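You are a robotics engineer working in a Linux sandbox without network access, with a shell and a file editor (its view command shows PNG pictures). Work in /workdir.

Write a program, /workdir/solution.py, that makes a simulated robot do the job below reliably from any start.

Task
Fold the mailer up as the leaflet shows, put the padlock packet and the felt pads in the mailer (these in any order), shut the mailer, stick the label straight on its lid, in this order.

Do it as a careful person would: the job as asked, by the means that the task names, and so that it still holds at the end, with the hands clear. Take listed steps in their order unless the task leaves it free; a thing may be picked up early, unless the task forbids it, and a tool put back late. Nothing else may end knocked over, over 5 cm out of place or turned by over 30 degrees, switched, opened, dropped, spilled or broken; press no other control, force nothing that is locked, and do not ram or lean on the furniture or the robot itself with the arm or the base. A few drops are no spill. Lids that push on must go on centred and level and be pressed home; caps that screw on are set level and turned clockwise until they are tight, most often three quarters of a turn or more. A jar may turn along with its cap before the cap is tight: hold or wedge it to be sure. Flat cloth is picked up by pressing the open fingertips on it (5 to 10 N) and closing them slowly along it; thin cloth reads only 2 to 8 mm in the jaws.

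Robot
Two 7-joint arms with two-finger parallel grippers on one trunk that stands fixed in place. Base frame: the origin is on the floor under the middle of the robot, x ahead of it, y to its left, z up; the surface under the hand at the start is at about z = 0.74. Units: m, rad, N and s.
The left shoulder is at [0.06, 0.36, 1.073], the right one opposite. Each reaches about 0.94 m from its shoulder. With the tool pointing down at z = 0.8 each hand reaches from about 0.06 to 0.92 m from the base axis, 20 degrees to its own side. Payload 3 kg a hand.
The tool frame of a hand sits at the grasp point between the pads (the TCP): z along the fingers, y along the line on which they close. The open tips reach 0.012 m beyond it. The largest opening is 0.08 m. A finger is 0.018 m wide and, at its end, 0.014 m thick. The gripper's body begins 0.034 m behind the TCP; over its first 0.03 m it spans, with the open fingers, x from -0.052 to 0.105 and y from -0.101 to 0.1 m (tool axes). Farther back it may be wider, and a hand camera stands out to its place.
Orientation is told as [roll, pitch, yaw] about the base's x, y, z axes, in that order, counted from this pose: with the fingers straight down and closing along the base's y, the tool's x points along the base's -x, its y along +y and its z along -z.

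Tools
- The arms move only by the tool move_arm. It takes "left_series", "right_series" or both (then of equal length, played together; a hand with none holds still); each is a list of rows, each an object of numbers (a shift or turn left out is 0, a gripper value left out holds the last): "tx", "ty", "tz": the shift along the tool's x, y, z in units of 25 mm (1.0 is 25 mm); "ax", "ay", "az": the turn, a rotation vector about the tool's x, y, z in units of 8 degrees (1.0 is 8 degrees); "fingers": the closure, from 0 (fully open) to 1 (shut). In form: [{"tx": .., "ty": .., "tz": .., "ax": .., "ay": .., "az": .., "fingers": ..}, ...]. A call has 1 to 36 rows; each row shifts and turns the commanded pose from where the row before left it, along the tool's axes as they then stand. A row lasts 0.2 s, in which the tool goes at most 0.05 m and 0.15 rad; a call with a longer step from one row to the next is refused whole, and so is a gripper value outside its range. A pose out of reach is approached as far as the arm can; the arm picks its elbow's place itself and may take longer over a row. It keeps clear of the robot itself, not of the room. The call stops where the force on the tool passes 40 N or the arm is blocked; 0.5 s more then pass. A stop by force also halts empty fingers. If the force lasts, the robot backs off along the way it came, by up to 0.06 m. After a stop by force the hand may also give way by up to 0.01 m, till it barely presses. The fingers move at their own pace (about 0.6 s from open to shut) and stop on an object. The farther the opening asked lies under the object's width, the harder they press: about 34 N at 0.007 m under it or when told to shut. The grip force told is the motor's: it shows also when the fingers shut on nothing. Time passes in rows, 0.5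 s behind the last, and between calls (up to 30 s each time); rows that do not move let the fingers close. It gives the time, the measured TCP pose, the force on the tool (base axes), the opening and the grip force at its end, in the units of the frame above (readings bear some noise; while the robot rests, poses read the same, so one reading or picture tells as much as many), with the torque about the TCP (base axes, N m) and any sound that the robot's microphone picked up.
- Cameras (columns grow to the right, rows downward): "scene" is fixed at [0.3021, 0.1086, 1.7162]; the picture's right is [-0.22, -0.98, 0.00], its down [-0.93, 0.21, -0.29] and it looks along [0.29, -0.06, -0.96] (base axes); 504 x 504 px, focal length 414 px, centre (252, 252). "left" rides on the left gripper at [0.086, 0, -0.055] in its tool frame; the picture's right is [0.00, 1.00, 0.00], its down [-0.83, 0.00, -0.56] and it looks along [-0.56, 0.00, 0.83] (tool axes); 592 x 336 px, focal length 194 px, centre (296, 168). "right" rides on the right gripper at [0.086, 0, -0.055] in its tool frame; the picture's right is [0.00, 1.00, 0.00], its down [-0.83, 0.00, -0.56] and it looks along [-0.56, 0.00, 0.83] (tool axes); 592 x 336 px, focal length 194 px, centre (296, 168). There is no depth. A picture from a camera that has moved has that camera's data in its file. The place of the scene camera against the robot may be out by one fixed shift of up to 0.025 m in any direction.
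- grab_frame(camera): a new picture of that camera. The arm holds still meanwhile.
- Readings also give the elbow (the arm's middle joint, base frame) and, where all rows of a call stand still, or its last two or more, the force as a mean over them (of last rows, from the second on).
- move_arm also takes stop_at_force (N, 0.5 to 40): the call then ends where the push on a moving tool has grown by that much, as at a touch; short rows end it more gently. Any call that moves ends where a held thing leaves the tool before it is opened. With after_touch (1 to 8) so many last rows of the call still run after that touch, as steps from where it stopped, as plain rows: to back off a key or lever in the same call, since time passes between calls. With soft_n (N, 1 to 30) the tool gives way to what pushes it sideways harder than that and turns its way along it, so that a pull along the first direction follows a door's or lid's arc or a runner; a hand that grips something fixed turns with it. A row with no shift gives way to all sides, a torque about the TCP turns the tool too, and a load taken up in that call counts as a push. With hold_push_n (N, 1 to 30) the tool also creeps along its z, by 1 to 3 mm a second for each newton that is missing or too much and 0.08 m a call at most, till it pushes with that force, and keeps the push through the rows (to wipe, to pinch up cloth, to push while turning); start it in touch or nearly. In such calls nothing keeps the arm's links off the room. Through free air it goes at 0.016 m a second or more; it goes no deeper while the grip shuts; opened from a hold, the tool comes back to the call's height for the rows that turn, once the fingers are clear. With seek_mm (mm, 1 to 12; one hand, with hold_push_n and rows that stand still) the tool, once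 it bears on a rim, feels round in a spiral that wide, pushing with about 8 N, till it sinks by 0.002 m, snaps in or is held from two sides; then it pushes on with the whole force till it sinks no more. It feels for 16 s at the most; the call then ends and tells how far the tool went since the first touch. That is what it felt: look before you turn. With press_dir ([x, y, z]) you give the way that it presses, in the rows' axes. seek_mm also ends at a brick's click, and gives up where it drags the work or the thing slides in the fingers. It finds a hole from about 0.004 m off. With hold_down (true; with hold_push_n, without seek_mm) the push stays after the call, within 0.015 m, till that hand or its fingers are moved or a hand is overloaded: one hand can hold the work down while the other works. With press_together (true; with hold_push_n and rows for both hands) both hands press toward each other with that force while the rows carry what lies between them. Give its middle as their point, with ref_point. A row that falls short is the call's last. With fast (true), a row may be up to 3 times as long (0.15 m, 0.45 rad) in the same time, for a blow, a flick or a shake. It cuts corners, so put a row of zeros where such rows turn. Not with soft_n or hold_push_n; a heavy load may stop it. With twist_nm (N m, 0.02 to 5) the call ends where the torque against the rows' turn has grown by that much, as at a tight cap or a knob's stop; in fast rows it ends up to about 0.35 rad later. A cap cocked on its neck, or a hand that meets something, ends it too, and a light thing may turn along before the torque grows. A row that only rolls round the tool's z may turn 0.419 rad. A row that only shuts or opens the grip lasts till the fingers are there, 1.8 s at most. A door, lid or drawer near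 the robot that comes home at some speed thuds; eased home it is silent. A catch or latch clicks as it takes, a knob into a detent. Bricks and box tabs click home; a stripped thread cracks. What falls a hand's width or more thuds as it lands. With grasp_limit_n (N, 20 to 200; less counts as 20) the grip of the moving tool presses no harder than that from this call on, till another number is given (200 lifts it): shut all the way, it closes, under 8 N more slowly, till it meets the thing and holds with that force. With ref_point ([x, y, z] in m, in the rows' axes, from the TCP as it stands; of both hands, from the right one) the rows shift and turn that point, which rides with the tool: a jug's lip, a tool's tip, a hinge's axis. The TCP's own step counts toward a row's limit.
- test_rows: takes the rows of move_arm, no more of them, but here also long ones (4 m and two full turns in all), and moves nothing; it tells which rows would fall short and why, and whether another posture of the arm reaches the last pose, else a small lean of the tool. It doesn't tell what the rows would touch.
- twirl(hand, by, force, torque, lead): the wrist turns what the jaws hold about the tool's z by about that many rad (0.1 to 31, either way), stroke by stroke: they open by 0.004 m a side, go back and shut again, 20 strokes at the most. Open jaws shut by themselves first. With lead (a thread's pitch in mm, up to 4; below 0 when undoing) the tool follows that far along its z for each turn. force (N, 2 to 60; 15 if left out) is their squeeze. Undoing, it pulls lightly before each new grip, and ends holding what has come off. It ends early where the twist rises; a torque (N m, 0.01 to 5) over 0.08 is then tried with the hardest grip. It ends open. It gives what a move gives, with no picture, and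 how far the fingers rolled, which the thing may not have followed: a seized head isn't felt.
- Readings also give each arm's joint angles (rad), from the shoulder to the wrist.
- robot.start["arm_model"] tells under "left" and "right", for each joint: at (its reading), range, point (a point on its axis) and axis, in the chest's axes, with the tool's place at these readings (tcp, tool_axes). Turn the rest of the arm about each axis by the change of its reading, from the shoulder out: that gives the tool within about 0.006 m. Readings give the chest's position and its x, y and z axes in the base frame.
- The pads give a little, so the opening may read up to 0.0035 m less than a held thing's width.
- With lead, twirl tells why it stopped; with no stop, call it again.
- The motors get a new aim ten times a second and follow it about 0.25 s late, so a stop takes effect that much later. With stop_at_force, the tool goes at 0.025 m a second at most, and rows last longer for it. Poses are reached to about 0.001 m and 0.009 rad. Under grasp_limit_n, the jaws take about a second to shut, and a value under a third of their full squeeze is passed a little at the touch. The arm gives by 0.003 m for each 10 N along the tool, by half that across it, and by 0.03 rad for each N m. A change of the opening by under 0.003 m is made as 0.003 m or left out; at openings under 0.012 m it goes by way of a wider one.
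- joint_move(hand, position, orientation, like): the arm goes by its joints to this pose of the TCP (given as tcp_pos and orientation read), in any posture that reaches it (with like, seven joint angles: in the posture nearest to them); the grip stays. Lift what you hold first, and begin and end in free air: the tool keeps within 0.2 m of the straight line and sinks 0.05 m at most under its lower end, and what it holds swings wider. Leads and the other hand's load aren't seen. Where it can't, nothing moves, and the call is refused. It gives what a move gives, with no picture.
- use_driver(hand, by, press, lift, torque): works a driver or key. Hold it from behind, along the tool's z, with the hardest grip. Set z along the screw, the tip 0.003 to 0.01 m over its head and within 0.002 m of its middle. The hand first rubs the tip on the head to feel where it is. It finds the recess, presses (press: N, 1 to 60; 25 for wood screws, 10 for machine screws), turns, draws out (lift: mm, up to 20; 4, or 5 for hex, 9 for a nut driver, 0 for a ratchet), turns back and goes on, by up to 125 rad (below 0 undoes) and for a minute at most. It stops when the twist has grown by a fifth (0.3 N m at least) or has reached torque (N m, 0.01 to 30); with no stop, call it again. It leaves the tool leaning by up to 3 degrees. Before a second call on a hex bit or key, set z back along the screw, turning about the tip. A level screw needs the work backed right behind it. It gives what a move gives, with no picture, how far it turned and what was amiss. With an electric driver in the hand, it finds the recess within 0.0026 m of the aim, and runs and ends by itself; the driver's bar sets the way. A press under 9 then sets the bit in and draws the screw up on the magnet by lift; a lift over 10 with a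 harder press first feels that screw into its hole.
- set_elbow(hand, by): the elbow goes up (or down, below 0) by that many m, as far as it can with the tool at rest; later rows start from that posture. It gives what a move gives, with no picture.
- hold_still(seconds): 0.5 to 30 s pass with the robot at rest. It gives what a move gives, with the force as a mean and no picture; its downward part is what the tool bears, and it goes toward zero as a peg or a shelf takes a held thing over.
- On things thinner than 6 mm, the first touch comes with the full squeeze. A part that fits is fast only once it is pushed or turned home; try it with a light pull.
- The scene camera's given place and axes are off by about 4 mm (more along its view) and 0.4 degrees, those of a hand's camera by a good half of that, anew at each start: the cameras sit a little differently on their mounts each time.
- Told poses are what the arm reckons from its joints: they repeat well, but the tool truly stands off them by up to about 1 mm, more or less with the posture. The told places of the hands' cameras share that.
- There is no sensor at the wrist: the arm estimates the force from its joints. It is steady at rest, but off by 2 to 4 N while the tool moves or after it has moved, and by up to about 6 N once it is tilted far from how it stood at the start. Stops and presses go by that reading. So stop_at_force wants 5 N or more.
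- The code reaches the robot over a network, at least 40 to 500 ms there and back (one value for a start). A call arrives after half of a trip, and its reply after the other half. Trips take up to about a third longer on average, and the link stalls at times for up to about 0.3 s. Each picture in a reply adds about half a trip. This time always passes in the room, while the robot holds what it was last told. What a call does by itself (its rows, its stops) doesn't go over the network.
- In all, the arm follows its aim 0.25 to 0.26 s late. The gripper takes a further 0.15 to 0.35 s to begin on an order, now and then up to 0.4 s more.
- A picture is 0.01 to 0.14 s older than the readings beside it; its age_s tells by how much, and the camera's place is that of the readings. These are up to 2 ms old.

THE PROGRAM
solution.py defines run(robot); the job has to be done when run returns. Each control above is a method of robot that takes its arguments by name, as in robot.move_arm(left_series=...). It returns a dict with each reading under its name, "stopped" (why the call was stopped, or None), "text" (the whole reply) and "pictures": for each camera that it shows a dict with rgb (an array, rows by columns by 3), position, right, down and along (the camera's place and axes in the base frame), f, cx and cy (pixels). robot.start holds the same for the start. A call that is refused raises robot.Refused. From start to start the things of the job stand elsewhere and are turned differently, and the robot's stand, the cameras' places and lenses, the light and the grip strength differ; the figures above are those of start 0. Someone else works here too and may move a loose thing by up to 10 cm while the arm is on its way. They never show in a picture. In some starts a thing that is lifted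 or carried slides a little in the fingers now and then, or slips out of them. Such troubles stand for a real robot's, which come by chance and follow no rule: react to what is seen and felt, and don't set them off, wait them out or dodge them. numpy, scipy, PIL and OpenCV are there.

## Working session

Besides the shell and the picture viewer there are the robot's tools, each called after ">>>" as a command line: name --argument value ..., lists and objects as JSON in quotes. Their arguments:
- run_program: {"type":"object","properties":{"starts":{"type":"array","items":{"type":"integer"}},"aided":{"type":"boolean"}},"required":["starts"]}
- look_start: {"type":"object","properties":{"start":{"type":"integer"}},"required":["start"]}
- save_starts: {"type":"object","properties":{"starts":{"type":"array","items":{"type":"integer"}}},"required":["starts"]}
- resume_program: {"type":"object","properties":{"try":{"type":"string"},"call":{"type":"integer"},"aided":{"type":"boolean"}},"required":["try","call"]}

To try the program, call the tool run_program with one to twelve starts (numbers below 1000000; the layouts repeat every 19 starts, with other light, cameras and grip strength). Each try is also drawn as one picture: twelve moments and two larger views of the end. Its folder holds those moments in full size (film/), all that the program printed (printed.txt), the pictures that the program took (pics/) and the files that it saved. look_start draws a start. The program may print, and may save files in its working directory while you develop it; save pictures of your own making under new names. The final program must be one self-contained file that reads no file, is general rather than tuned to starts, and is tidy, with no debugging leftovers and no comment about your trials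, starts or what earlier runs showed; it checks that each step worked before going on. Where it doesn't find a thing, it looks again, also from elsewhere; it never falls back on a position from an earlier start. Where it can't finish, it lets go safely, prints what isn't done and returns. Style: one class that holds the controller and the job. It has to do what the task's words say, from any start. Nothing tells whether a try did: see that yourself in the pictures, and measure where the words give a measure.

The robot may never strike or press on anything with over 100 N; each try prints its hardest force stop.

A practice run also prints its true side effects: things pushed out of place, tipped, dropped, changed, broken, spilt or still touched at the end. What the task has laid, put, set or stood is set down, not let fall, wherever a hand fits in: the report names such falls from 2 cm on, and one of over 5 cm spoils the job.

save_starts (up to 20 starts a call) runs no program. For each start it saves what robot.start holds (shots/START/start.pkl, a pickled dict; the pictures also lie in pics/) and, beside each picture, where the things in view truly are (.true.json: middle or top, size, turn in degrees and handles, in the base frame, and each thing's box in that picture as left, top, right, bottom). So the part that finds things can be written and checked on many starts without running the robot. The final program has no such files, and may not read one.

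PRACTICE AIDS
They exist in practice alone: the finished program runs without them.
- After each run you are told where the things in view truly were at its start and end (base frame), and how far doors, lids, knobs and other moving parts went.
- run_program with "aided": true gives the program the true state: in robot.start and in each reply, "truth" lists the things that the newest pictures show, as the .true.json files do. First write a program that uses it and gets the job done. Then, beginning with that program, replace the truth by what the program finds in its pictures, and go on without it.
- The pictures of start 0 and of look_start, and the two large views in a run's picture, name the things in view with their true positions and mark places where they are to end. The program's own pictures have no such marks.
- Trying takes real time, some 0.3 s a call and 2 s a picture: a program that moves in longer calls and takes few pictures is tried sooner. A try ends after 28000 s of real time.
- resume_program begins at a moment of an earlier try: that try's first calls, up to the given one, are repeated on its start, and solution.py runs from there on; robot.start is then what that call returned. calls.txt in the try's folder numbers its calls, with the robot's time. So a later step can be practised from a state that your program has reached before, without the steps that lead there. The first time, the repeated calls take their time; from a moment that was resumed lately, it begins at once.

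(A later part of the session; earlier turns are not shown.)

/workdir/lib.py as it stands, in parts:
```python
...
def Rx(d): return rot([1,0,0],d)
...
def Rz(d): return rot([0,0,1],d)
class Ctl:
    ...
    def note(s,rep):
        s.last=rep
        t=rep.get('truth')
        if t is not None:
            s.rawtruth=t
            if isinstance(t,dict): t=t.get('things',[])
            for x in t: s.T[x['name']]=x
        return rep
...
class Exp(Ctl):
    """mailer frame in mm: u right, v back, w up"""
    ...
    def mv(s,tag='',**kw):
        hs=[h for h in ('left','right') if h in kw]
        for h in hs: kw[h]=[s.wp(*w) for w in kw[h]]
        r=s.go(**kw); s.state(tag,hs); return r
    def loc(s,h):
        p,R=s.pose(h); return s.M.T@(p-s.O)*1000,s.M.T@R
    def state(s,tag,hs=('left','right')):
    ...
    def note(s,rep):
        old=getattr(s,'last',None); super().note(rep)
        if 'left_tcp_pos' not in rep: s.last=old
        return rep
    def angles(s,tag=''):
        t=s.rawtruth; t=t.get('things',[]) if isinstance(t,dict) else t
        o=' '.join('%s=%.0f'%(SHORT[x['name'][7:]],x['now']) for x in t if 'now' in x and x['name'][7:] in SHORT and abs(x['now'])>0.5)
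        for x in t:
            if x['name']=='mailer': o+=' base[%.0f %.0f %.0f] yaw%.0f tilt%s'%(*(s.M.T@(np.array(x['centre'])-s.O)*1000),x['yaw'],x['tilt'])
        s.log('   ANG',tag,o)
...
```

>>> resume_program --try "012_start14" --call 15 --aided true

```text
start 14: the program ran to its end; ended at 81 s after 16 calls; force stops 1, the hardest at 40 N; side effects: order is still touched; picture: runs/013_start14/film.png
truly, at the start (base frame, m): mailer middle [0.485, -0.03, 0.741], turned -91.0 degrees; padlock packet middle [0.571, 0.37, 0.765], turned -161.0 degrees; mailer inside top [0.489, -0.03, 0.743], turned -91.0 degrees; felt pads middle [0.598, 0.274, 0.763], turned -170.0 degrees; address label middle [0.606, -0.434, 0.815], turned -88.0 degrees; mailer left inner wall middle [0.49, 0.169, 0.741], turned to 0.0 degrees (shut 90.0, open 0.0); mailer left wall top middle [0.489, 0.135, 0.741], turned to 0.0 degrees (shut 90.0, open 0.0); order board middle [0.585, 0.322, 0.747], turned -165.0 degrees; mailer left outer wall middle [0.488, 0.1, 0.741], turned to -0.0 degrees (shut 90.0, open 0.0); mailer left back ear middle [0.577, 0.089, 0.741], turned to 0.0 degrees (shut 90.0, open 0.0); mailer right lid wing middle [0.662, -0.145, 0.741], turned to 0.0 degrees (shut 90.0, open 0.0); mailer right back ear middle [0.571, -0.153, 0.741], turned to 0.0 degrees (shut 90.0, open 0.0); mailer right wall top middle [0.481, -0.195, 0.741], turned to 0.0 degrees (shut 90.0, open 0.0); mailer right inner wall middle [0.48, -0.229, 0.741], turned to 0.0 degrees (shut 90.0, open 0.0); mailer left front ear middle [0.399, 0.093, 0.741], turned to -0.0 degrees (shut 90.0, open 0.0); mailer left lid wing middle [0.668, 0.076, 0.741], turned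 to 0.0 degrees (shut 90.0, open 0.0)
truly, at the end (base frame, m): mailer middle [0.436, -0.035, 0.741], turned -94.0 degrees; padlock packet middle [0.571, 0.37, 0.765], turned -161.0 degrees; mailer inside top [0.44, -0.035, 0.743], turned -94.0 degrees; felt pads middle [0.598, 0.274, 0.763], turned -170.0 degrees; address label middle [0.606, -0.434, 0.815], turned -88.0 degrees; mailer front wall middle [0.365, -0.03, 0.77], turned to 67.1 degrees (shut 90.0, open 0.0); mailer back wall middle [0.526, -0.04, 0.741], turned to 0.0 degrees (shut 90.0, open 0.0); mailer left front ear middle [0.373, 0.091, 0.769], turned to 0.0 degrees (shut 90.0, open 0.0); mailer left outer wall middle [0.444, 0.095, 0.741], turned to 0.0 degrees (shut 90.0, open 0.0); mailer left back ear middle [0.532, 0.081, 0.742], turned to 0.0 degrees (shut 90.0, open 0.0); mailer right front ear middle [0.358, -0.151, 0.769], turned to 0.0 degrees (shut 90.0, open 0.0); mailer right outer wall middle [0.428, -0.164, 0.742], turned to 0.1 degrees (shut 90.0, open 0.0); mailer left wall top middle [0.446, 0.13, 0.742], turned to -0.0 degrees (shut 90.0, open 0.0); mailer right back ear middle [0.517, -0.161, 0.742], turned to 0.1 degrees (shut 90.0, open 0.0); mailer lid middle [0.615, -0.046, 0.741], turned to -0.0 degrees (shut 90.0, open 0.0); mailer left inner wall middle [0.448, 0.164, 0.742], turned to -0.0 degrees (shut 90.0, open 0.0)
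truly, parts that move: mailer left inner wall turns from 90 (shut) to 0 (open) degrees: 0 at the start, 0 to 0 on the way, -0 at the end; mailer left wall top turns from 90 (shut) to 0 (open) degrees: 0 at the start, 0 to 0 on the way, -0 at the end; mailer left outer wall turns from 90 (shut) to 0 (open) degrees: -0 at the start, -0 to -0 on the way, 0 at the end; mailer left back ear turns from 90 (shut) to 0 (open) degrees: 0 at the start, 0 to 0 on the way, 0 at the end; mailer right lid wing turns from 90 (shut) to 0 (open) degrees: 0 at the start, 0 to 0 on the way, 0 at the end; mailer right back ear turns from 90 (shut) to 0 (open) degrees: 0 at the start, 0 to 0.1 on the way, 0.1 at the end; mailer right wall top turns from 90 (shut) to 0 (open) degrees: 0 at the start, 0 to 0 on the way, 0 at the end; mailer right inner wall turns from 90 (shut) to 0 (open) degrees: 0 at the start, 0 to 0 on the way, 0 at the end
```

```bash
cd /workdir; ./show 4 0.7
```

```text
/workdir/runs/013_start14/
 31.5 pos      L[-18.1 14.7 22.7] e[-0.1 -0.3 -0.3|0] F[1.5 0.3 -0.2] g80.0 R[-17.7 -149.4 11.7] e[0.3 0.2 -0.6|0] F[0.6 2.1 1.5] g0.0
 33.0 hold     L[-17.6 15.0 17.7] e[0.4 0.0 5.2|0] F[-2.7 -3.8 17.7] g79.2
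   ANG  FW=18 base[-0 1 1] yaw-94 tilt0
 35.2 a60      R[-18.1 -101.7 51.8] e[-0.1 -1.2 0.2|0] F[2.1 -2.6 -0.6] g0.0
   ANG  FW=57 base[1 3 1] yaw-94 tilt0
 36.9 a90      R[-18.9 -75.6 59.5] e[-0.9 -0.6 1.0|0] F[2.3 -4.1 0.9] g0.0
   ANG  FW=86 base[1 3 1] yaw-94 tilt0
 38.8 back     R[-18.5 -119.7 33.9] e[-0.5 0.2 0.3|0] F[-0.2 0.2 1.2] g0.0
   ANG  FW=42 base[1 3 1] yaw-94 tilt0
   ANG  FW=42 base[1 3 1] yaw-94 tilt0
 46.7 a90      R[-19.0 -75.8 58.7] e[-1.0 -0.8 0.2|0] F[-0.7 -2.3 2.0] g0.0
   ANG  FW=86 base[1 3 1] yaw-94 tilt0
 57.4          R[-18.9 -75.7 58.7] e[-0.9 -0.7 0.2|0] F[-0.8 -2.1 2.2] g0.0
   ANG  FW=86 base[1 3 1] yaw-94 tilt0
 59.3 back     R[-18.2 -120.2 34.0] e[-0.2 -0.3 0.4|0] F[2.0 3.1 2.0] g0.0
   ANG  FW=50 base[1 3 1] yaw-94 tilt0
 62.1 a115     R[-18.7 -53.6 54.8] e[-0.7 -0.8 0.5|0] F[0.3 0.0 3.3] g0.0
   ANG  FW=111 base[1 3 1] yaw-94 tilt0
 64.2 back     R[-18.9 -107.4 47.3] e[-0.9 0.3 0.8|0] F[1.5 2.4 2.3] g0.0
   ANG  FW=56 base[1 3 1] yaw-94 tilt0
 67.1 a135     R[-18.8 -37.9 45.4] e[-0.8 -0.1 1.1|0] F[-0.1 -0.8 4.4] g0.0
   ANG  FW=132 base[1 3 1] yaw-94 tilt0
 69.3 back     R[-18.7 -107.5 46.9] e[-0.7 0.2 0.4|0] F[0.1 2.6 1.9] g0.0
   ANG  FW=67 base[1 3 1] yaw-94 tilt0
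   ANG  FW=67 base[1 3 1] yaw-94 tilt0
   ANG  FW=67 base[1 3 1] yaw-94 tilt0
   ANG  FW=67 base[1 3 1] yaw-94 tilt0
```

```bash
cd /workdir; ls; cat lib.py; cat solution.py; cat show; cat sheet.py; ls runs
```

```text
__pycache__
lib.py
ortho.py
pics
runs
sheet.py
shots
show
solution.py
start0
v
import numpy as np, json, pickle
from scipy.spatial.transform import Rotation as Rot, Slerp
from PIL import Image
DOWN=np.diag([-1.,1,-1])
def rpy2R(o): return Rot.from_euler('xyz',o).as_matrix()@DOWN
def R2rpy(R): return Rot.from_matrix(R@DOWN).as_euler('xyz')
def rot(ax,deg):
    ax=np.array(ax,float); return Rot.from_rotvec(ax/np.linalg.norm(ax)*np.radians(deg)).as_matrix()
def Rx(d): return rot([1,0,0],d)
def Ry(d): return rot([0,1,0],d)
def Rz(d): return rot([0,0,1],d)
class Ctl:
    def __init__(s,robot):
        s.r=robot; s.last=robot.start; s.cmd={}; s.T={}
        for h in ('left','right'): s.sync(h)
        s.note(robot.start)
    def note(s,rep):
        s.last=rep
        t=rep.get('truth')
        if t is not None:
            s.rawtruth=t
            if isinstance(t,dict): t=t.get('things',[])
            for x in t: s.T[x['name']]=x
        return rep
    def pose(s,h): return np.array(s.last[h+'_tcp_pos']),rpy2R(s.last[h+'_orientation'])
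    def sync(s,h): s.cmd[h]=s.pose(h)
    def go(s,step=0.04,turn=0.13,hold=0,**kw):
        """left=[(p,R,f),...], right=[...]"""
        paths={h:kw.pop(h) for h in ('left','right') if h in kw}
        n=max(len(p) for p in paths.values())
        rows={h:[] for h in paths}
        for i in range(n):
            k=1; seg={}
            for h,P in paths.items():
                w=P[min(i,len(P)-1)]
                p0,R0=s.cmd[h]; p1=p0 if w[0] is None else np.array(w[0],float); R1=R0 if w[1] is None else w[1]
                rv=Rot.from_matrix(R0.T@R1).as_rotvec()
                k=max(k,int(np.ceil(np.linalg.norm(p1-p0)/step)),int(np.ceil(np.linalg.norm(rv)/turn)))
                seg[h]=(p0,R0,p1,R1,rv,w[2] if len(w)>2 else None)
            for h,(p0,R0,p1,R1,rv,f) in seg.items():
                for j in range(k):
                    Rj=R0@Rot.from_rotvec(rv*j/k).as_matrix()
                    t=Rj.T@(p1-p0)/k/0.025; a=np.degrees(rv/k)/8
                    row=dict(zip(('tx','ty','tz','ax','ay','az'),map(float,np.r_[t,a])))
                    if f is not None: row['fingers']=float(f)
                    rows[h].append(row)
                s.cmd[h]=(p1,R1)
        for h in rows: rows[h]+=[{'tx':0.0}]*hold
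        N=len(next(iter(rows.values())))
        for a in range(0,N,36):
            rep=s.note(s.r.move_arm(**{h+'_series':rows[h][a:a+36] for h in rows},**kw))
            if rep['stopped']:
                for h in rows: s.sync(h)
                break
        return rep
    def snap(s,cam,name):
        rep=s.note(s.r.grab_frame(camera=cam)); p=rep['pictures'][cam]
        pickle.dump(p,open(name+'.pkl','wb')); Image.fromarray(np.array(p['rgb'],np.uint8)).save(name+'.png'); return p
def frame(z,x):
    z=np.array(z,float);z/=np.linalg.norm(z);x=np.array(x,float);x=x-z*(x@z);x/=np.linalg.norm(x)
    return np.c_[x,np.cross(z,x),z]
CAMP=np.array([0.086,0,-0.055]); CAMA=np.array([-0.563,0,0.8265]); CAMD=np.array([-0.8265,0,-0.563])
def lookat(eye,target,down):
    a=np.array(target,float)-eye; a/=np.linalg.norm(a); d=np.array(down,float); d=d-a*(d@a); d/=np.linalg.norm(d)
    r=np.cross(d,a)
    R=np.c_[r,d,a]@np.c_[[0,1,0],CAMD,CAMA].T
    R=Rot.from_matrix(R).as_matrix()
    return np.array(eye)-R@CAMP,R
def proj(p,X):
    X=np.atleast_2d(X)-p['position']; z=X@np.array(p['along'])
    return np.c_[p['cx']+p['f']*(X@np.array(p['right']))/z,p['cy']+p['f']*(X@np.array(p['down']))/z]
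def ray(p,uv):
    uv=np.atleast_2d(uv).astype(float)
    return np.array(p['along'])+np.outer((uv[:,0]-p['cx'])/p['f'],p['right'])+np.outer((uv[:,1]-p['cy'])/p['f'],p['down'])
def onplane(p,uv,z):
    d=ray(p,uv); return p['position']+d*((z-p['position'][2])/d[:,2])[:,None]
SHORT={'front wall':'FW','back wall':'BW','lid':'LID','tuck flap':'TF'}
for S,s_ in (('left','l'),('right','r')):
    for a,b in (('front ear','FE'),('back ear','BE'),('outer wall','OW'),('wall top','WT'),('inner wall','IW'),('lid wing','WG')): SHORT[S+' '+a]=s_+b
class Exp(Ctl):
    """mailer frame in mm: u right, v back, w up"""
    def __init__(s,robot):
        super().__init__(robot); s.f=open('log.txt','w'); s.n=0
        if 'mailer' in s.T: s.locate()
    def locate(s):
        m=s.T['mailer']; a=np.radians(m['yaw']); s.O=np.array([m['centre'][0],m['centre'][1],0.74]); s.M=Rz(m['yaw'])
    def W(s,p): return s.O+s.M@np.array(p,float)/1000
    def wp(s,p,R=None,f=None): return (None if p is None else s.W(p),None if R is None else s.M@R,f)
    def mv(s,tag='',**kw):
        hs=[h for h in ('left','right') if h in kw]
        for h in hs: kw[h]=[s.wp(*w) for w in kw[h]]
        r=s.go(**kw); s.state(tag,hs); return r
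    def loc(s,h):
        p,R=s.pose(h); return s.M.T@(p-s.O)*1000,s.M.T@R
    def state(s,tag,hs=('left','right')):
        t='%5.1f %-8s'%(s.last['time'],tag)
        for h in hs:
            p,R=s.loc(h); e=s.M.T@(s.pose(h)[0]-s.cmd[h][0])*1000; ea=np.degrees(Rot.from_matrix(s.pose(h)[1]@s.cmd[h][1].T).magnitude())
            t+=' %s[%.1f %.1f %.1f] e[%.1f %.1f %.1f|%.0f] F[%.1f %.1f %.1f] g%.1f'%(h[0].upper(),*p,*e,ea,*(s.M.T@s.last[h+'_ft_force']),s.last[h+'_finger_gap']*1000)
        if s.last['stopped']: t+=' STOP '+str(s.last['stopped'])[11:90]
        for l in s.last['text'].split('\n'):
            k=l.split(':')[0]
            if not (k.startswith(('left_','right_','chest','time','stop')) or 'joints allow' in k): t+=' | '+l[:200]
        s.log(t)
    def log(s,*a): print(*a,file=s.f,flush=True)
    def note(s,rep):
        old=getattr(s,'last',None); super().note(rep)
        if 'left_tcp_pos' not in rep: s.last=old
        return rep
    def angles(s,tag=''):
        t=s.rawtruth; t=t.get('things',[]) if isinstance(t,dict) else t
        o=' '.join('%s=%.0f'%(SHORT[x['name'][7:]],x['now']) for x in t if 'now' in x and x['name'][7:] in SHORT and abs(x['now'])>0.5)
        for x in t:
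            if x['name']=='mailer': o+=' base[%.0f %.0f %.0f] yaw%.0f tilt%s'%(*(s.M.T@(np.array(x['centre'])-s.O)*1000),x['yaw'],x['tilt'])
        s.log('   ANG',tag,o)
    def look(s,cam='scene',tag=''):
        s.n+=1; p=s.snap(cam,'p%02d_%s_%s'%(s.n,cam,tag))
        if hasattr(s,'rawtruth'): s.angles(tag)
        return p
# tool pointing down in the mailer frame, camera toward the robot
D=Rz(90)@DOWN
import sys,time; sys.path.insert(0,'/workdir')
from lib import *
def run(robot):
    c=Exp(robot); c.O=np.array([0.433,-0.034,0.74]); c.M=Rz(-94)
    RL=Rx(-28)@Rz(-179)@D
    def arc(a):
        t=np.radians(a)
        R=Rx(np.interp(a,[0,90],[25,35]))@D
        r=np.interp(a,[0,40],[58,52])
        Q=np.array([-18,-59-r*np.cos(t)-1.5*np.sin(t),1.5+r*np.sin(t)-1.5*np.cos(t)])
        return (Q-R@[-9,0,12.4],R)
    p=c.loc('left')[0]
    c.mv('pos',left=[(p+[0,0,5],RL),([-18,15,23],RL)],right=[(arc(90)[0]+[0,-80,0],arc(0)[1]),(arc(5)[0]+[0,-20,0],arc(0)[1])])
    c.mv('hold',left=[([-18,15,12.5],RL)],step=0.003); c.angles()
    c.mv('a60',right=[arc(a) for a in range(10,61,10)],hold=2); c.angles()
    c.mv('a90',right=[arc(a) for a in range(70,91,10)],hold=2); c.angles()
    if c.T['mailer front wall']['now']<25: return
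    c.mv('back',right=[arc(a) for a in range(80,20,-10)]); c.angles()
    c.note(robot.hold_still(seconds=5)); c.angles()
    c.mv('a90',right=[arc(a) for a in range(40,91,10)],hold=2); c.angles()
    c.note(robot.hold_still(seconds=10)); c.state('',['right']); c.angles()
    c.mv('back',right=[arc(a) for a in range(80,20,-10)]); c.angles()
    c.mv('a115',right=[arc(a) for a in range(35,116,10)],hold=2); c.angles()
    c.mv('back',right=[arc(a) for a in range(110,40,-10)]); c.angles()
    c.mv('a135',right=[arc(a) for a in range(55,136,10)],hold=2); c.angles()
    c.mv('back',right=[arc(a) for a in range(120,40,-10)]); c.angles()
    c.note(robot.hold_still(seconds=10)); c.angles()
    c.look('right');c.look()
#!/bin/bash
# show [cols] [scale] : log and picture sheet of the newest run
R=$(ls -dt /workdir/runs/*/ | head -1); echo $R; cat $R/log.txt
fs=$(ls $R/p[0-9]*.png 2>/dev/null); [ -n "$fs" ] && python3 /workdir/sheet.py /workdir/v/a.png ${1:-3} ${2:-0.8} $fs
import sys
from PIL import Image, ImageDraw
# usage: sheet.py out cols scale files...
out,cols,sc=sys.argv[1],int(sys.argv[2]),float(sys.argv[3]); fs=sys.argv[4:]
ims=[Image.open(f).convert('RGB') for f in fs]
ims=[i.resize((int(i.width*sc),int(i.height*sc)),Image.LANCZOS) for i in ims]
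w=max(i.width for i in ims);h=max(i.height for i in ims)
W=Image.new('RGB',(w*cols,h*((len(ims)+cols-1)//cols)))
for k,i in enumerate(ims):
    W.paste(i,(w*(k%cols),h*(k//cols))); ImageDraw.Draw(W).text((w*(k%cols)+3,h*(k//cols)+3),fs[k].split('/')[-1],fill=(0,255,255))
W.save(out)
002_start14
003_start14
004_start14
005_start14
006_start14
007_start14
008_start14
009_start14
010_start14
011_start14
012_start14
013_start14
```

View /workdir/start0/pics/000_scene.png

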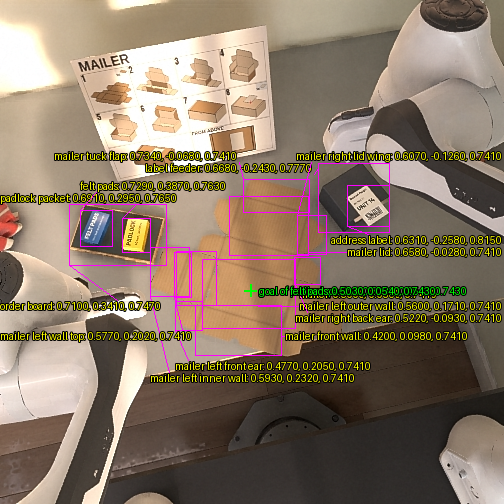

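```bash
cd /workdir; ls runs/002_start14 runs/003_start14 runs/013_start14 v pics; cat runs/013_start14/log.txt; python3 -c "
import json
t=json.load(open('shots/14/pics/000_scene.true.json'))
for x in (t if isinstance(t,list) else t['things']): print(x)
"
```

```text
pics:

runs/002_start14:
blank.pkl
blank.png
calls.txt
feeder.pkl
feeder.png
film
film.png
leaf1.pkl
leaf1.png
leaf2.pkl
leaf2.png
pics
printed.txt
solution.py

runs/003_start14:
calls.txt
film
film.png
g1.pkl
g1.png
g2.pkl
g2.png
g3.pkl
g3.png
g4.pkl
g4.png
g5.pkl
g5.png
g6.pkl
g6.png
g7.pkl
g7.png
g8.pkl
g8.png
pics
printed.txt
s1.pkl
s1.png
solution.py

runs/013_start14:
calls.txt
film
film.png
log.txt
p01_right_.pkl
p01_right_.png
p02_scene_.pkl
p02_scene_.png
pics
printed.txt
solution.py

v:
a.png
b.png
blank.png
leaf.png
scenes0.png
scenes1.png
scenes2.png
scenes3.png
 31.5 pos      L[-18.1 14.7 22.7] e[-0.1 -0.3 -0.3|0] F[1.5 0.3 -0.2] g80.0 R[-17.7 -149.4 11.7] e[0.3 0.2 -0.6|0] F[0.6 2.1 1.5] g0.0
 33.0 hold     L[-17.6 15.0 17.7] e[0.4 0.0 5.2|0] F[-2.7 -3.8 17.7] g79.2
   ANG  FW=18 base[-0 1 1] yaw-94 tilt0
 35.2 a60      R[-18.1 -101.7 51.8] e[-0.1 -1.2 0.2|0] F[2.1 -2.6 -0.6] g0.0
   ANG  FW=57 base[1 3 1] yaw-94 tilt0
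 36.9 a90      R[-18.9 -75.6 59.5] e[-0.9 -0.6 1.0|0] F[2.3 -4.1 0.9] g0.0
   ANG  FW=86 base[1 3 1] yaw-94 tilt0
 38.8 back     R[-18.5 -119.7 33.9] e[-0.5 0.2 0.3|0] F[-0.2 0.2 1.2] g0.0
   ANG  FW=42 base[1 3 1] yaw-94 tilt0
   ANG  FW=42 base[1 3 1] yaw-94 tilt0
 46.7 a90      R[-19.0 -75.8 58.7] e[-1.0 -0.8 0.2|0] F[-0.7 -2.3 2.0] g0.0
   ANG  FW=86 base[1 3 1] yaw-94 tilt0
 57.4          R[-18.9 -75.7 58.7] e[-0.9 -0.7 0.2|0] F[-0.8 -2.1 2.2] g0.0
   ANG  FW=86 base[1 3 1] yaw-94 tilt0
 59.3 back     R[-18.2 -120.2 34.0] e[-0.2 -0.3 0.4|0] F[2.0 3.1 2.0] g0.0
   ANG  FW=50 base[1 3 1] yaw-94 tilt0
 62.1 a115     R[-18.7 -53.6 54.8] e[-0.7 -0.8 0.5|0] F[0.3 0.0 3.3] g0.0
   ANG  FW=111 base[1 3 1] yaw-94 tilt0
 64.2 back     R[-18.9 -107.4 47.3] e[-0.9 0.3 0.8|0] F[1.5 2.4 2.3] g0.0
   ANG  FW=56 base[1 3 1] yaw-94 tilt0
 67.1 a135     R[-18.8 -37.9 45.4] e[-0.8 -0.1 1.1|0] F[-0.1 -0.8 4.4] g0.0
   ANG  FW=132 base[1 3 1] yaw-94 tilt0
 69.3 back     R[-18.7 -107.5 46.9] e[-0.7 0.2 0.4|0] F[0.1 2.6 1.9] g0.0
   ANG  FW=67 base[1 3 1] yaw-94 tilt0
   ANG  FW=67 base[1 3 1] yaw-94 tilt0
   ANG  FW=67 base[1 3 1] yaw-94 tilt0
   ANG  FW=67 base[1 3 1] yaw-94 tilt0
{'name': 'mailer', 'centre': [0.485, -0.03, 0.741], 'size': [0.196, 0.118, 0.003], 'yaw': -91.0, 'tilt': 0, 'foot_top_z': [0.74, 0.743], 'box': [216, 257, 312, 328]}
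{'name': 'padlock packet', 'centre': [0.571, 0.37, 0.765], 'size': [0.075, 0.048, 0.022], 'yaw': -161.0, 'tilt': 0, 'foot_top_z': [0.754, 0.776], 'box': [64, 296, 101, 326]}
{'name': 'mailer inside', 'top': [0.489, -0.03, 0.743], 'size': [0.152, 0.091], 'yaw': -91.0}
{'name': 'felt pads', 'centre': [0.598, 0.274, 0.763], 'size': [0.08, 0.045, 0.018], 'yaw': -170.0, 'tilt': 0, 'foot_top_z': [0.754, 0.772]}
{'name': 'address label', 'centre': [0.606, -0.434, 0.815], 'size': [0.06, 0.085, 0.0], 'yaw': -88.0, 'tilt': 0, 'foot_top_z': [0.814, 0.816], 'box': [394, 165, 424, 180]}
{'name': 'mailer left inner wall', 'centre': [0.49, 0.169, 0.741], 'handles': [[0.49, 0.192, 0.741]], 'moves': 'turns', 'axis': [1.0, -0.02, 0.0], 'pivot': [0.489, 0.138, 0.741], 'now': 0.0, 'shut_open': [90.0, 0.0], 'box': [168, 289, 199, 341]}
{'name': 'mailer left wall top', 'centre': [0.489, 0.135, 0.741], 'moves': 'turns', 'axis': [1.0, -0.02, 0.0], 'pivot': [0.489, 0.131, 0.741], 'now': 0.0, 'shut_open': [90.0, 0.0], 'box': [187, 288, 202, 335]}
{'name': 'order board', 'centre': [0.585, 0.322, 0.747], 'size': [0.12, 0.21, 0.014], 'yaw': -165.0, 'tilt': 0, 'foot_top_z': [0.74, 0.754], 'box': [51, 291, 140, 343]}
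{'name': 'mailer left outer wall', 'centre': [0.488, 0.1, 0.741], 'moves': 'turns', 'axis': [1.0, -0.02, 0.0], 'pivot': [0.487, 0.068, 0.741], 'now': -0.0, 'shut_open': [90.0, 0.0], 'box': [189, 279, 229, 336]}
{'name': 'mailer left back ear', 'centre': [0.577, 0.089, 0.741], 'handles': [[0.574, 0.11, 0.741]], 'moves': 'turns', 'axis': [1.0, -0.02, 0.0], 'pivot': [0.579, 0.063, 0.741], 'now': 0.0, 'shut_open': [90.0, 0.0], 'box': [190, 255, 216, 284]}
{'name': 'mailer right lid wing', 'centre': [0.662, -0.145, 0.741], 'handles': [[0.674, -0.168, 0.741]], 'moves': 'turns', 'axis': [-1.0, 0.02, 0.0], 'pivot': [0.661, -0.121, 0.741], 'now': 0.0, 'shut_open': [90.0, 0.0], 'box': [271, 194, 298, 233]}
{'name': 'mailer right back ear', 'centre': [0.571, -0.153, 0.741], 'handles': [[0.567, -0.174, 0.741]], 'moves': 'turns', 'axis': [-1.0, 0.02, 0.0], 'pivot': [0.574, -0.127, 0.741], 'now': 0.0, 'shut_open': [90.0, 0.0], 'box': [287, 231, 316, 256]}
{'name': 'mailer right wall top', 'centre': [0.481, -0.195, 0.741], 'moves': 'turns', 'axis': [-1.0, 0.02, 0.0], 'pivot': [0.481, -0.191, 0.741], 'now': 0.0, 'shut_open': [90.0, 0.0], 'box': [322, 250, 340, 295]}
{'name': 'mailer right inner wall', 'centre': [0.48, -0.229, 0.741], 'handles': [[0.479, -0.252, 0.741]], 'moves': 'turns', 'axis': [-1.0, 0.02, 0.0], 'pivot': [0.481, -0.198, 0.741], 'now': 0.0, 'shut_open': [90.0, 0.0], 'box': [325, 244, 365, 294]}
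{'name': 'mailer left front ear', 'centre': [0.399, 0.093, 0.741], 'handles': [[0.403, 0.114, 0.741]], 'moves': 'turns', 'axis': [1.0, -0.02, 0.0], 'pivot': [0.396, 0.067, 0.741], 'now': -0.0, 'shut_open': [90.0, 0.0], 'box': [208, 329, 238, 356]}
{'name': 'mailer left lid wing', 'centre': [0.668, 0.076, 0.741], 'handles': [[0.68, 0.098, 0.741]], 'moves': 'turns', 'axis': [1.0, -0.02, 0.0], 'pivot': [0.665, 0.052, 0.741], 'now': 0.0, 'shut_open': [90.0, 0.0], 'box': [182, 213, 213, 253]}
```

View /workdir/v/leaf.png

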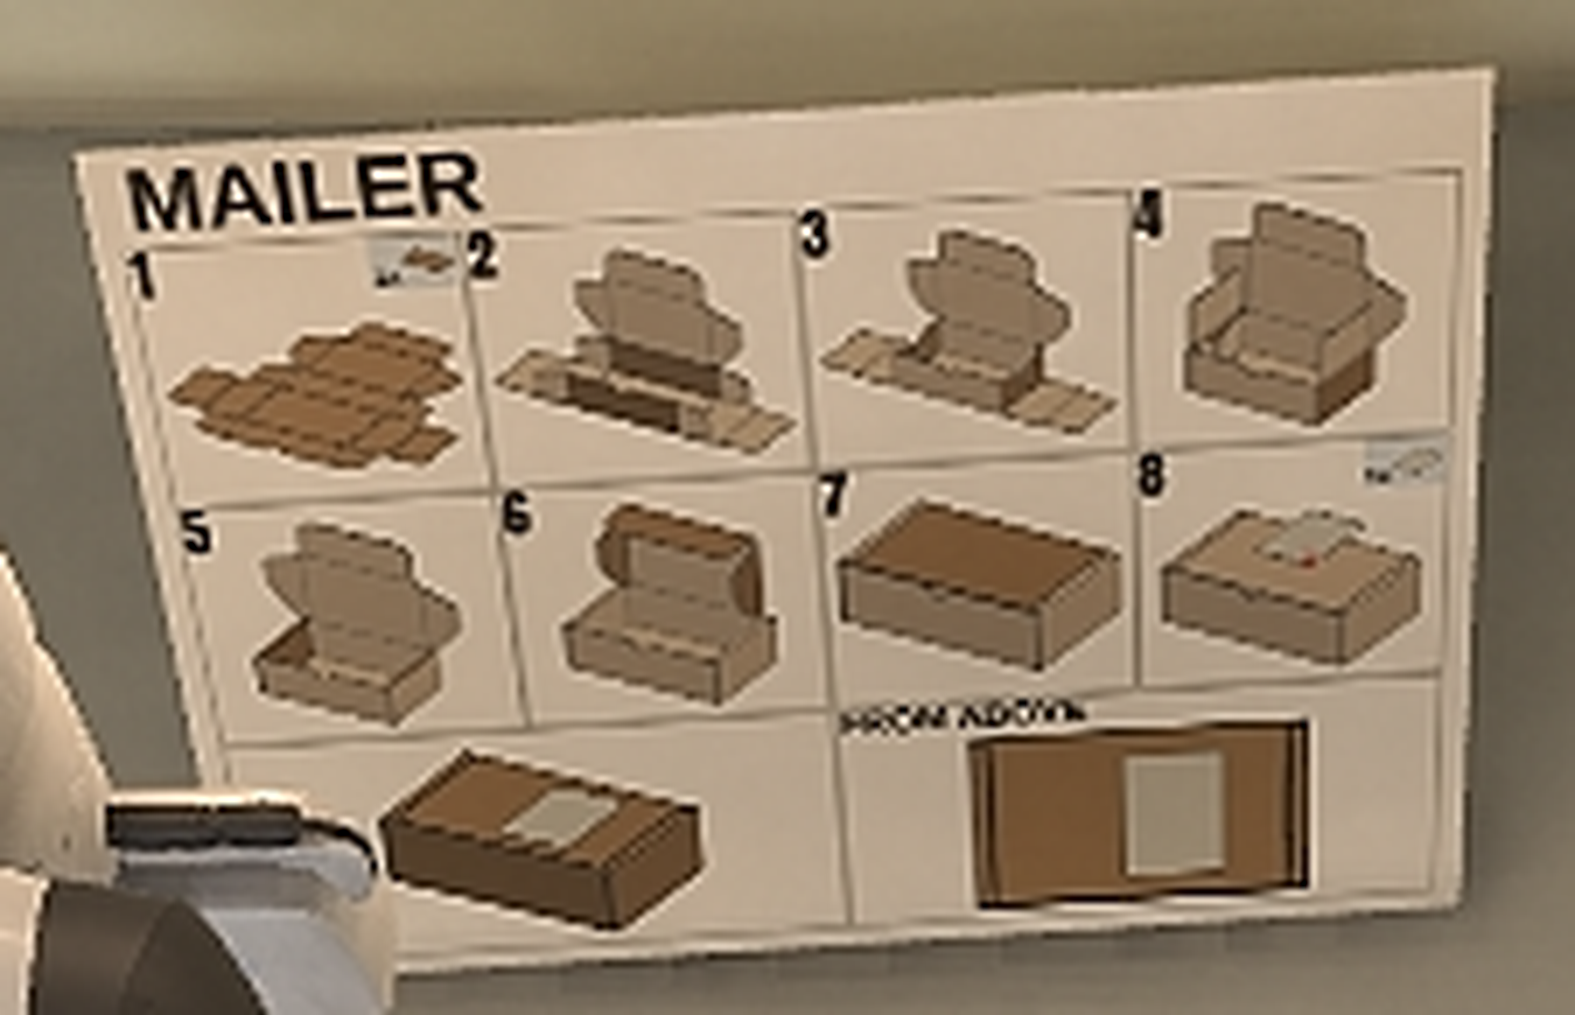

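View /workdir/v/blank.png

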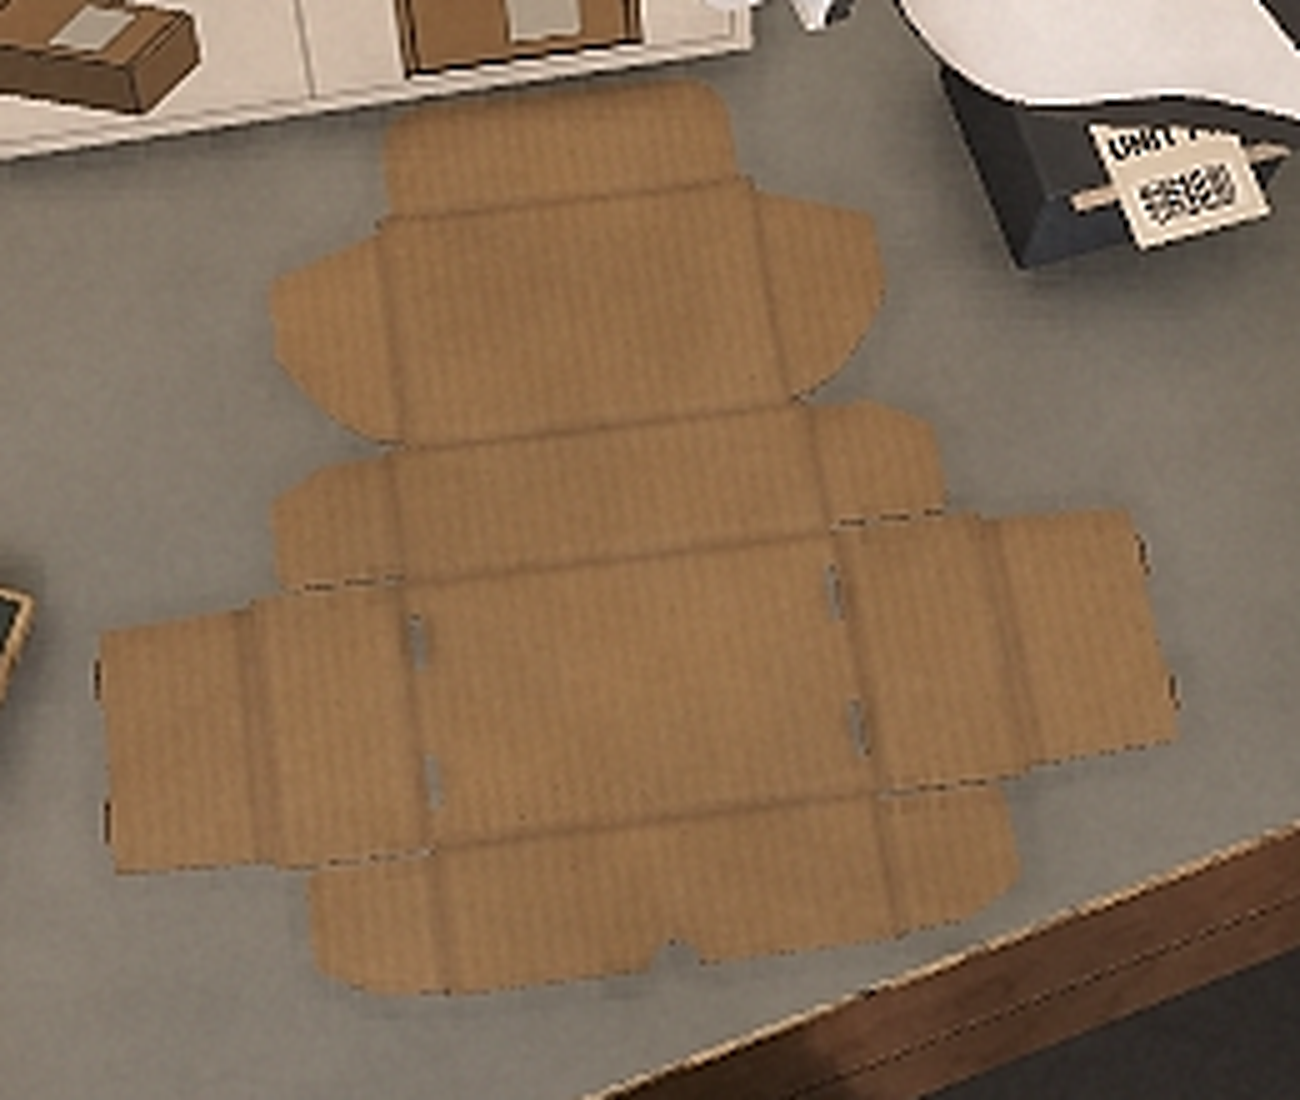

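```bash
cd /workdir; cat > solution.py <<'E'
import sys,time; sys.path.insert(0,'/workdir')
from lib import *
def run(robot):
    c=Exp(robot); c.O=np.array([0.433,-0.034,0.74]); c.M=Rz(-94)
    RL=Rx(-28)@Rz(-179)@D
    def arc(a):
        t=np.radians(a)
        R=Rx(np.interp(a,[0,90],[25,35]))@D
        r=np.interp(a,[0,40],[58,52])
        Q=np.array([-18,-59-r*np.cos(t)-1.5*np.sin(t),1.5+r*np.sin(t)-1.5*np.cos(t)])
        return (Q-R@[-9,0,12.4],R)
    p=c.loc('left')[0]
    c.mv('pos',left=[(p+[0,0,5],RL),([-18,15,23],RL)],right=[(arc(90)[0]+[0,-80,0],arc(0)[1]),(arc(5)[0]+[0,-20,0],arc(0)[1])])
    c.mv('hold',left=[([-18,15,12.5],RL)],step=0.003); c.angles()
    c.mv('a60',right=[arc(a) for a in range(10,61,10)],hold=2); c.angles()
    c.mv('a135',right=[arc(a) for a in range(65,136,10)]); c.angles()
    for T in (0,2,5,10,30,60):
        if T:
            c.mv('a135',right=[arc(a) for a in range(65,136,10)]); c.angles()
            t0=time.time()
            while T>0:
                c.note(robot.hold_still(seconds=min(T,30))); T-=30
            c.state('held %.1f'%(time.time()-t0),['right'])
        c.mv('back',right=[arc(a) for a in range(125,50,-10)]); c.angles()
    c.note(robot.hold_still(seconds=30)); c.angles()
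E
```

```text
(no output)
```

>>> resume_program --try "012_start14" --call 15 --aided true

```text
start 14: the program ran to its end; ended at 204 s after 22 calls; force stops 0; side effects: order is still touched; picture: runs/014_start14/film.png
truly, at the start (base frame, m): mailer middle [0.485, -0.03, 0.741], turned -91.0 degrees; padlock packet middle [0.571, 0.37, 0.765], turned -161.0 degrees; mailer inside top [0.489, -0.03, 0.743], turned -91.0 degrees; felt pads middle [0.598, 0.274, 0.763], turned -170.0 degrees; address label middle [0.606, -0.434, 0.815], turned -88.0 degrees; mailer left inner wall middle [0.49, 0.169, 0.741], turned to 0.0 degrees (shut 90.0, open 0.0); mailer left wall top middle [0.489, 0.135, 0.741], turned to 0.0 degrees (shut 90.0, open 0.0); order board middle [0.585, 0.322, 0.747], turned -165.0 degrees; mailer left outer wall middle [0.488, 0.1, 0.741], turned to -0.0 degrees (shut 90.0, open 0.0); mailer left back ear middle [0.577, 0.089, 0.741], turned to 0.0 degrees (shut 90.0, open 0.0); mailer right lid wing middle [0.662, -0.145, 0.741], turned to 0.0 degrees (shut 90.0, open 0.0); mailer right back ear middle [0.571, -0.153, 0.741], turned to 0.0 degrees (shut 90.0, open 0.0); mailer right wall top middle [0.481, -0.195, 0.741], turned to 0.0 degrees (shut 90.0, open 0.0); mailer right inner wall middle [0.48, -0.229, 0.741], turned to 0.0 degrees (shut 90.0, open 0.0); mailer left front ear middle [0.399, 0.093, 0.741], turned to -0.0 degrees (shut 90.0, open 0.0); mailer left lid wing middle [0.668, 0.076, 0.741], turned to 0.0 degrees (shut 90.0, open 0.0)
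truly, at the end (base frame, m): mailer middle [0.436, -0.035, 0.741], turned -94.0 degrees; padlock packet middle [0.571, 0.37, 0.765], turned -161.0 degrees; mailer inside top [0.44, -0.035, 0.743], turned -94.0 degrees; felt pads middle [0.598, 0.274, 0.763], turned -170.0 degrees; address label middle [0.606, -0.434, 0.815], turned -88.0 degrees; mailer front wall middle [0.37, -0.031, 0.772], turned to 78.3 degrees (shut 90.0, open 0.0); mailer back wall middle [0.526, -0.04, 0.741], turned to 0.0 degrees (shut 90.0, open 0.0); mailer left front ear middle [0.378, 0.09, 0.771], turned to 0.0 degrees (shut 90.0, open 0.0); mailer left outer wall middle [0.444, 0.095, 0.742], turned to 0.0 degrees (shut 90.0, open 0.0); mailer right front ear middle [0.363, -0.152, 0.771], turned to 0.0 degrees (shut 90.0, open 0.0); mailer right outer wall middle [0.428, -0.165, 0.741], turned to 0.0 degrees (shut 90.0, open 0.0); mailer left wall top middle [0.446, 0.13, 0.742], turned to -0.0 degrees (shut 90.0, open 0.0); mailer right back ear middle [0.517, -0.161, 0.742], turned to 0.1 degrees (shut 90.0, open 0.0); mailer lid middle [0.615, -0.046, 0.741], turned to -0.0 degrees (shut 90.0, open 0.0); mailer left inner wall middle [0.448, 0.164, 0.742], turned to -0.0 degrees (shut 90.0, open 0.0); mailer right wall top middle [0.425, -0.199, 0.742], turned to -0.0 degrees (shut 90.0, open 0.0)
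truly, parts that move: mailer left inner wall turns from 90 (shut) to 0 (open) degrees: 0 at the start, 0 to 0 on the way, -0 at the end; mailer left wall top turns from 90 (shut) to 0 (open) degrees: 0 at the start, 0 to 0 on the way, -0 at the end; mailer left outer wall turns from 90 (shut) to 0 (open) degrees: -0 at the start, -0 to -0 on the way, 0 at the end; mailer left back ear turns from 90 (shut) to 0 (open) degrees: 0 at the start, 0 to 0 on the way, 0 at the end; mailer right lid wing turns from 90 (shut) to 0 (open) degrees: 0 at the start, 0 to 0 on the way, 0 at the end; mailer right back ear turns from 90 (shut) to 0 (open) degrees: 0 at the start, 0 to 0.1 on the way, 0.1 at the end; mailer right wall top turns from 90 (shut) to 0 (open) degrees: 0 at the start, 0 to 0 on the way, -0 at the end; mailer right inner wall turns from 90 (shut) to 0 (open) degrees: 0 at the start, 0 to 0 on the way, 0 at the end
```

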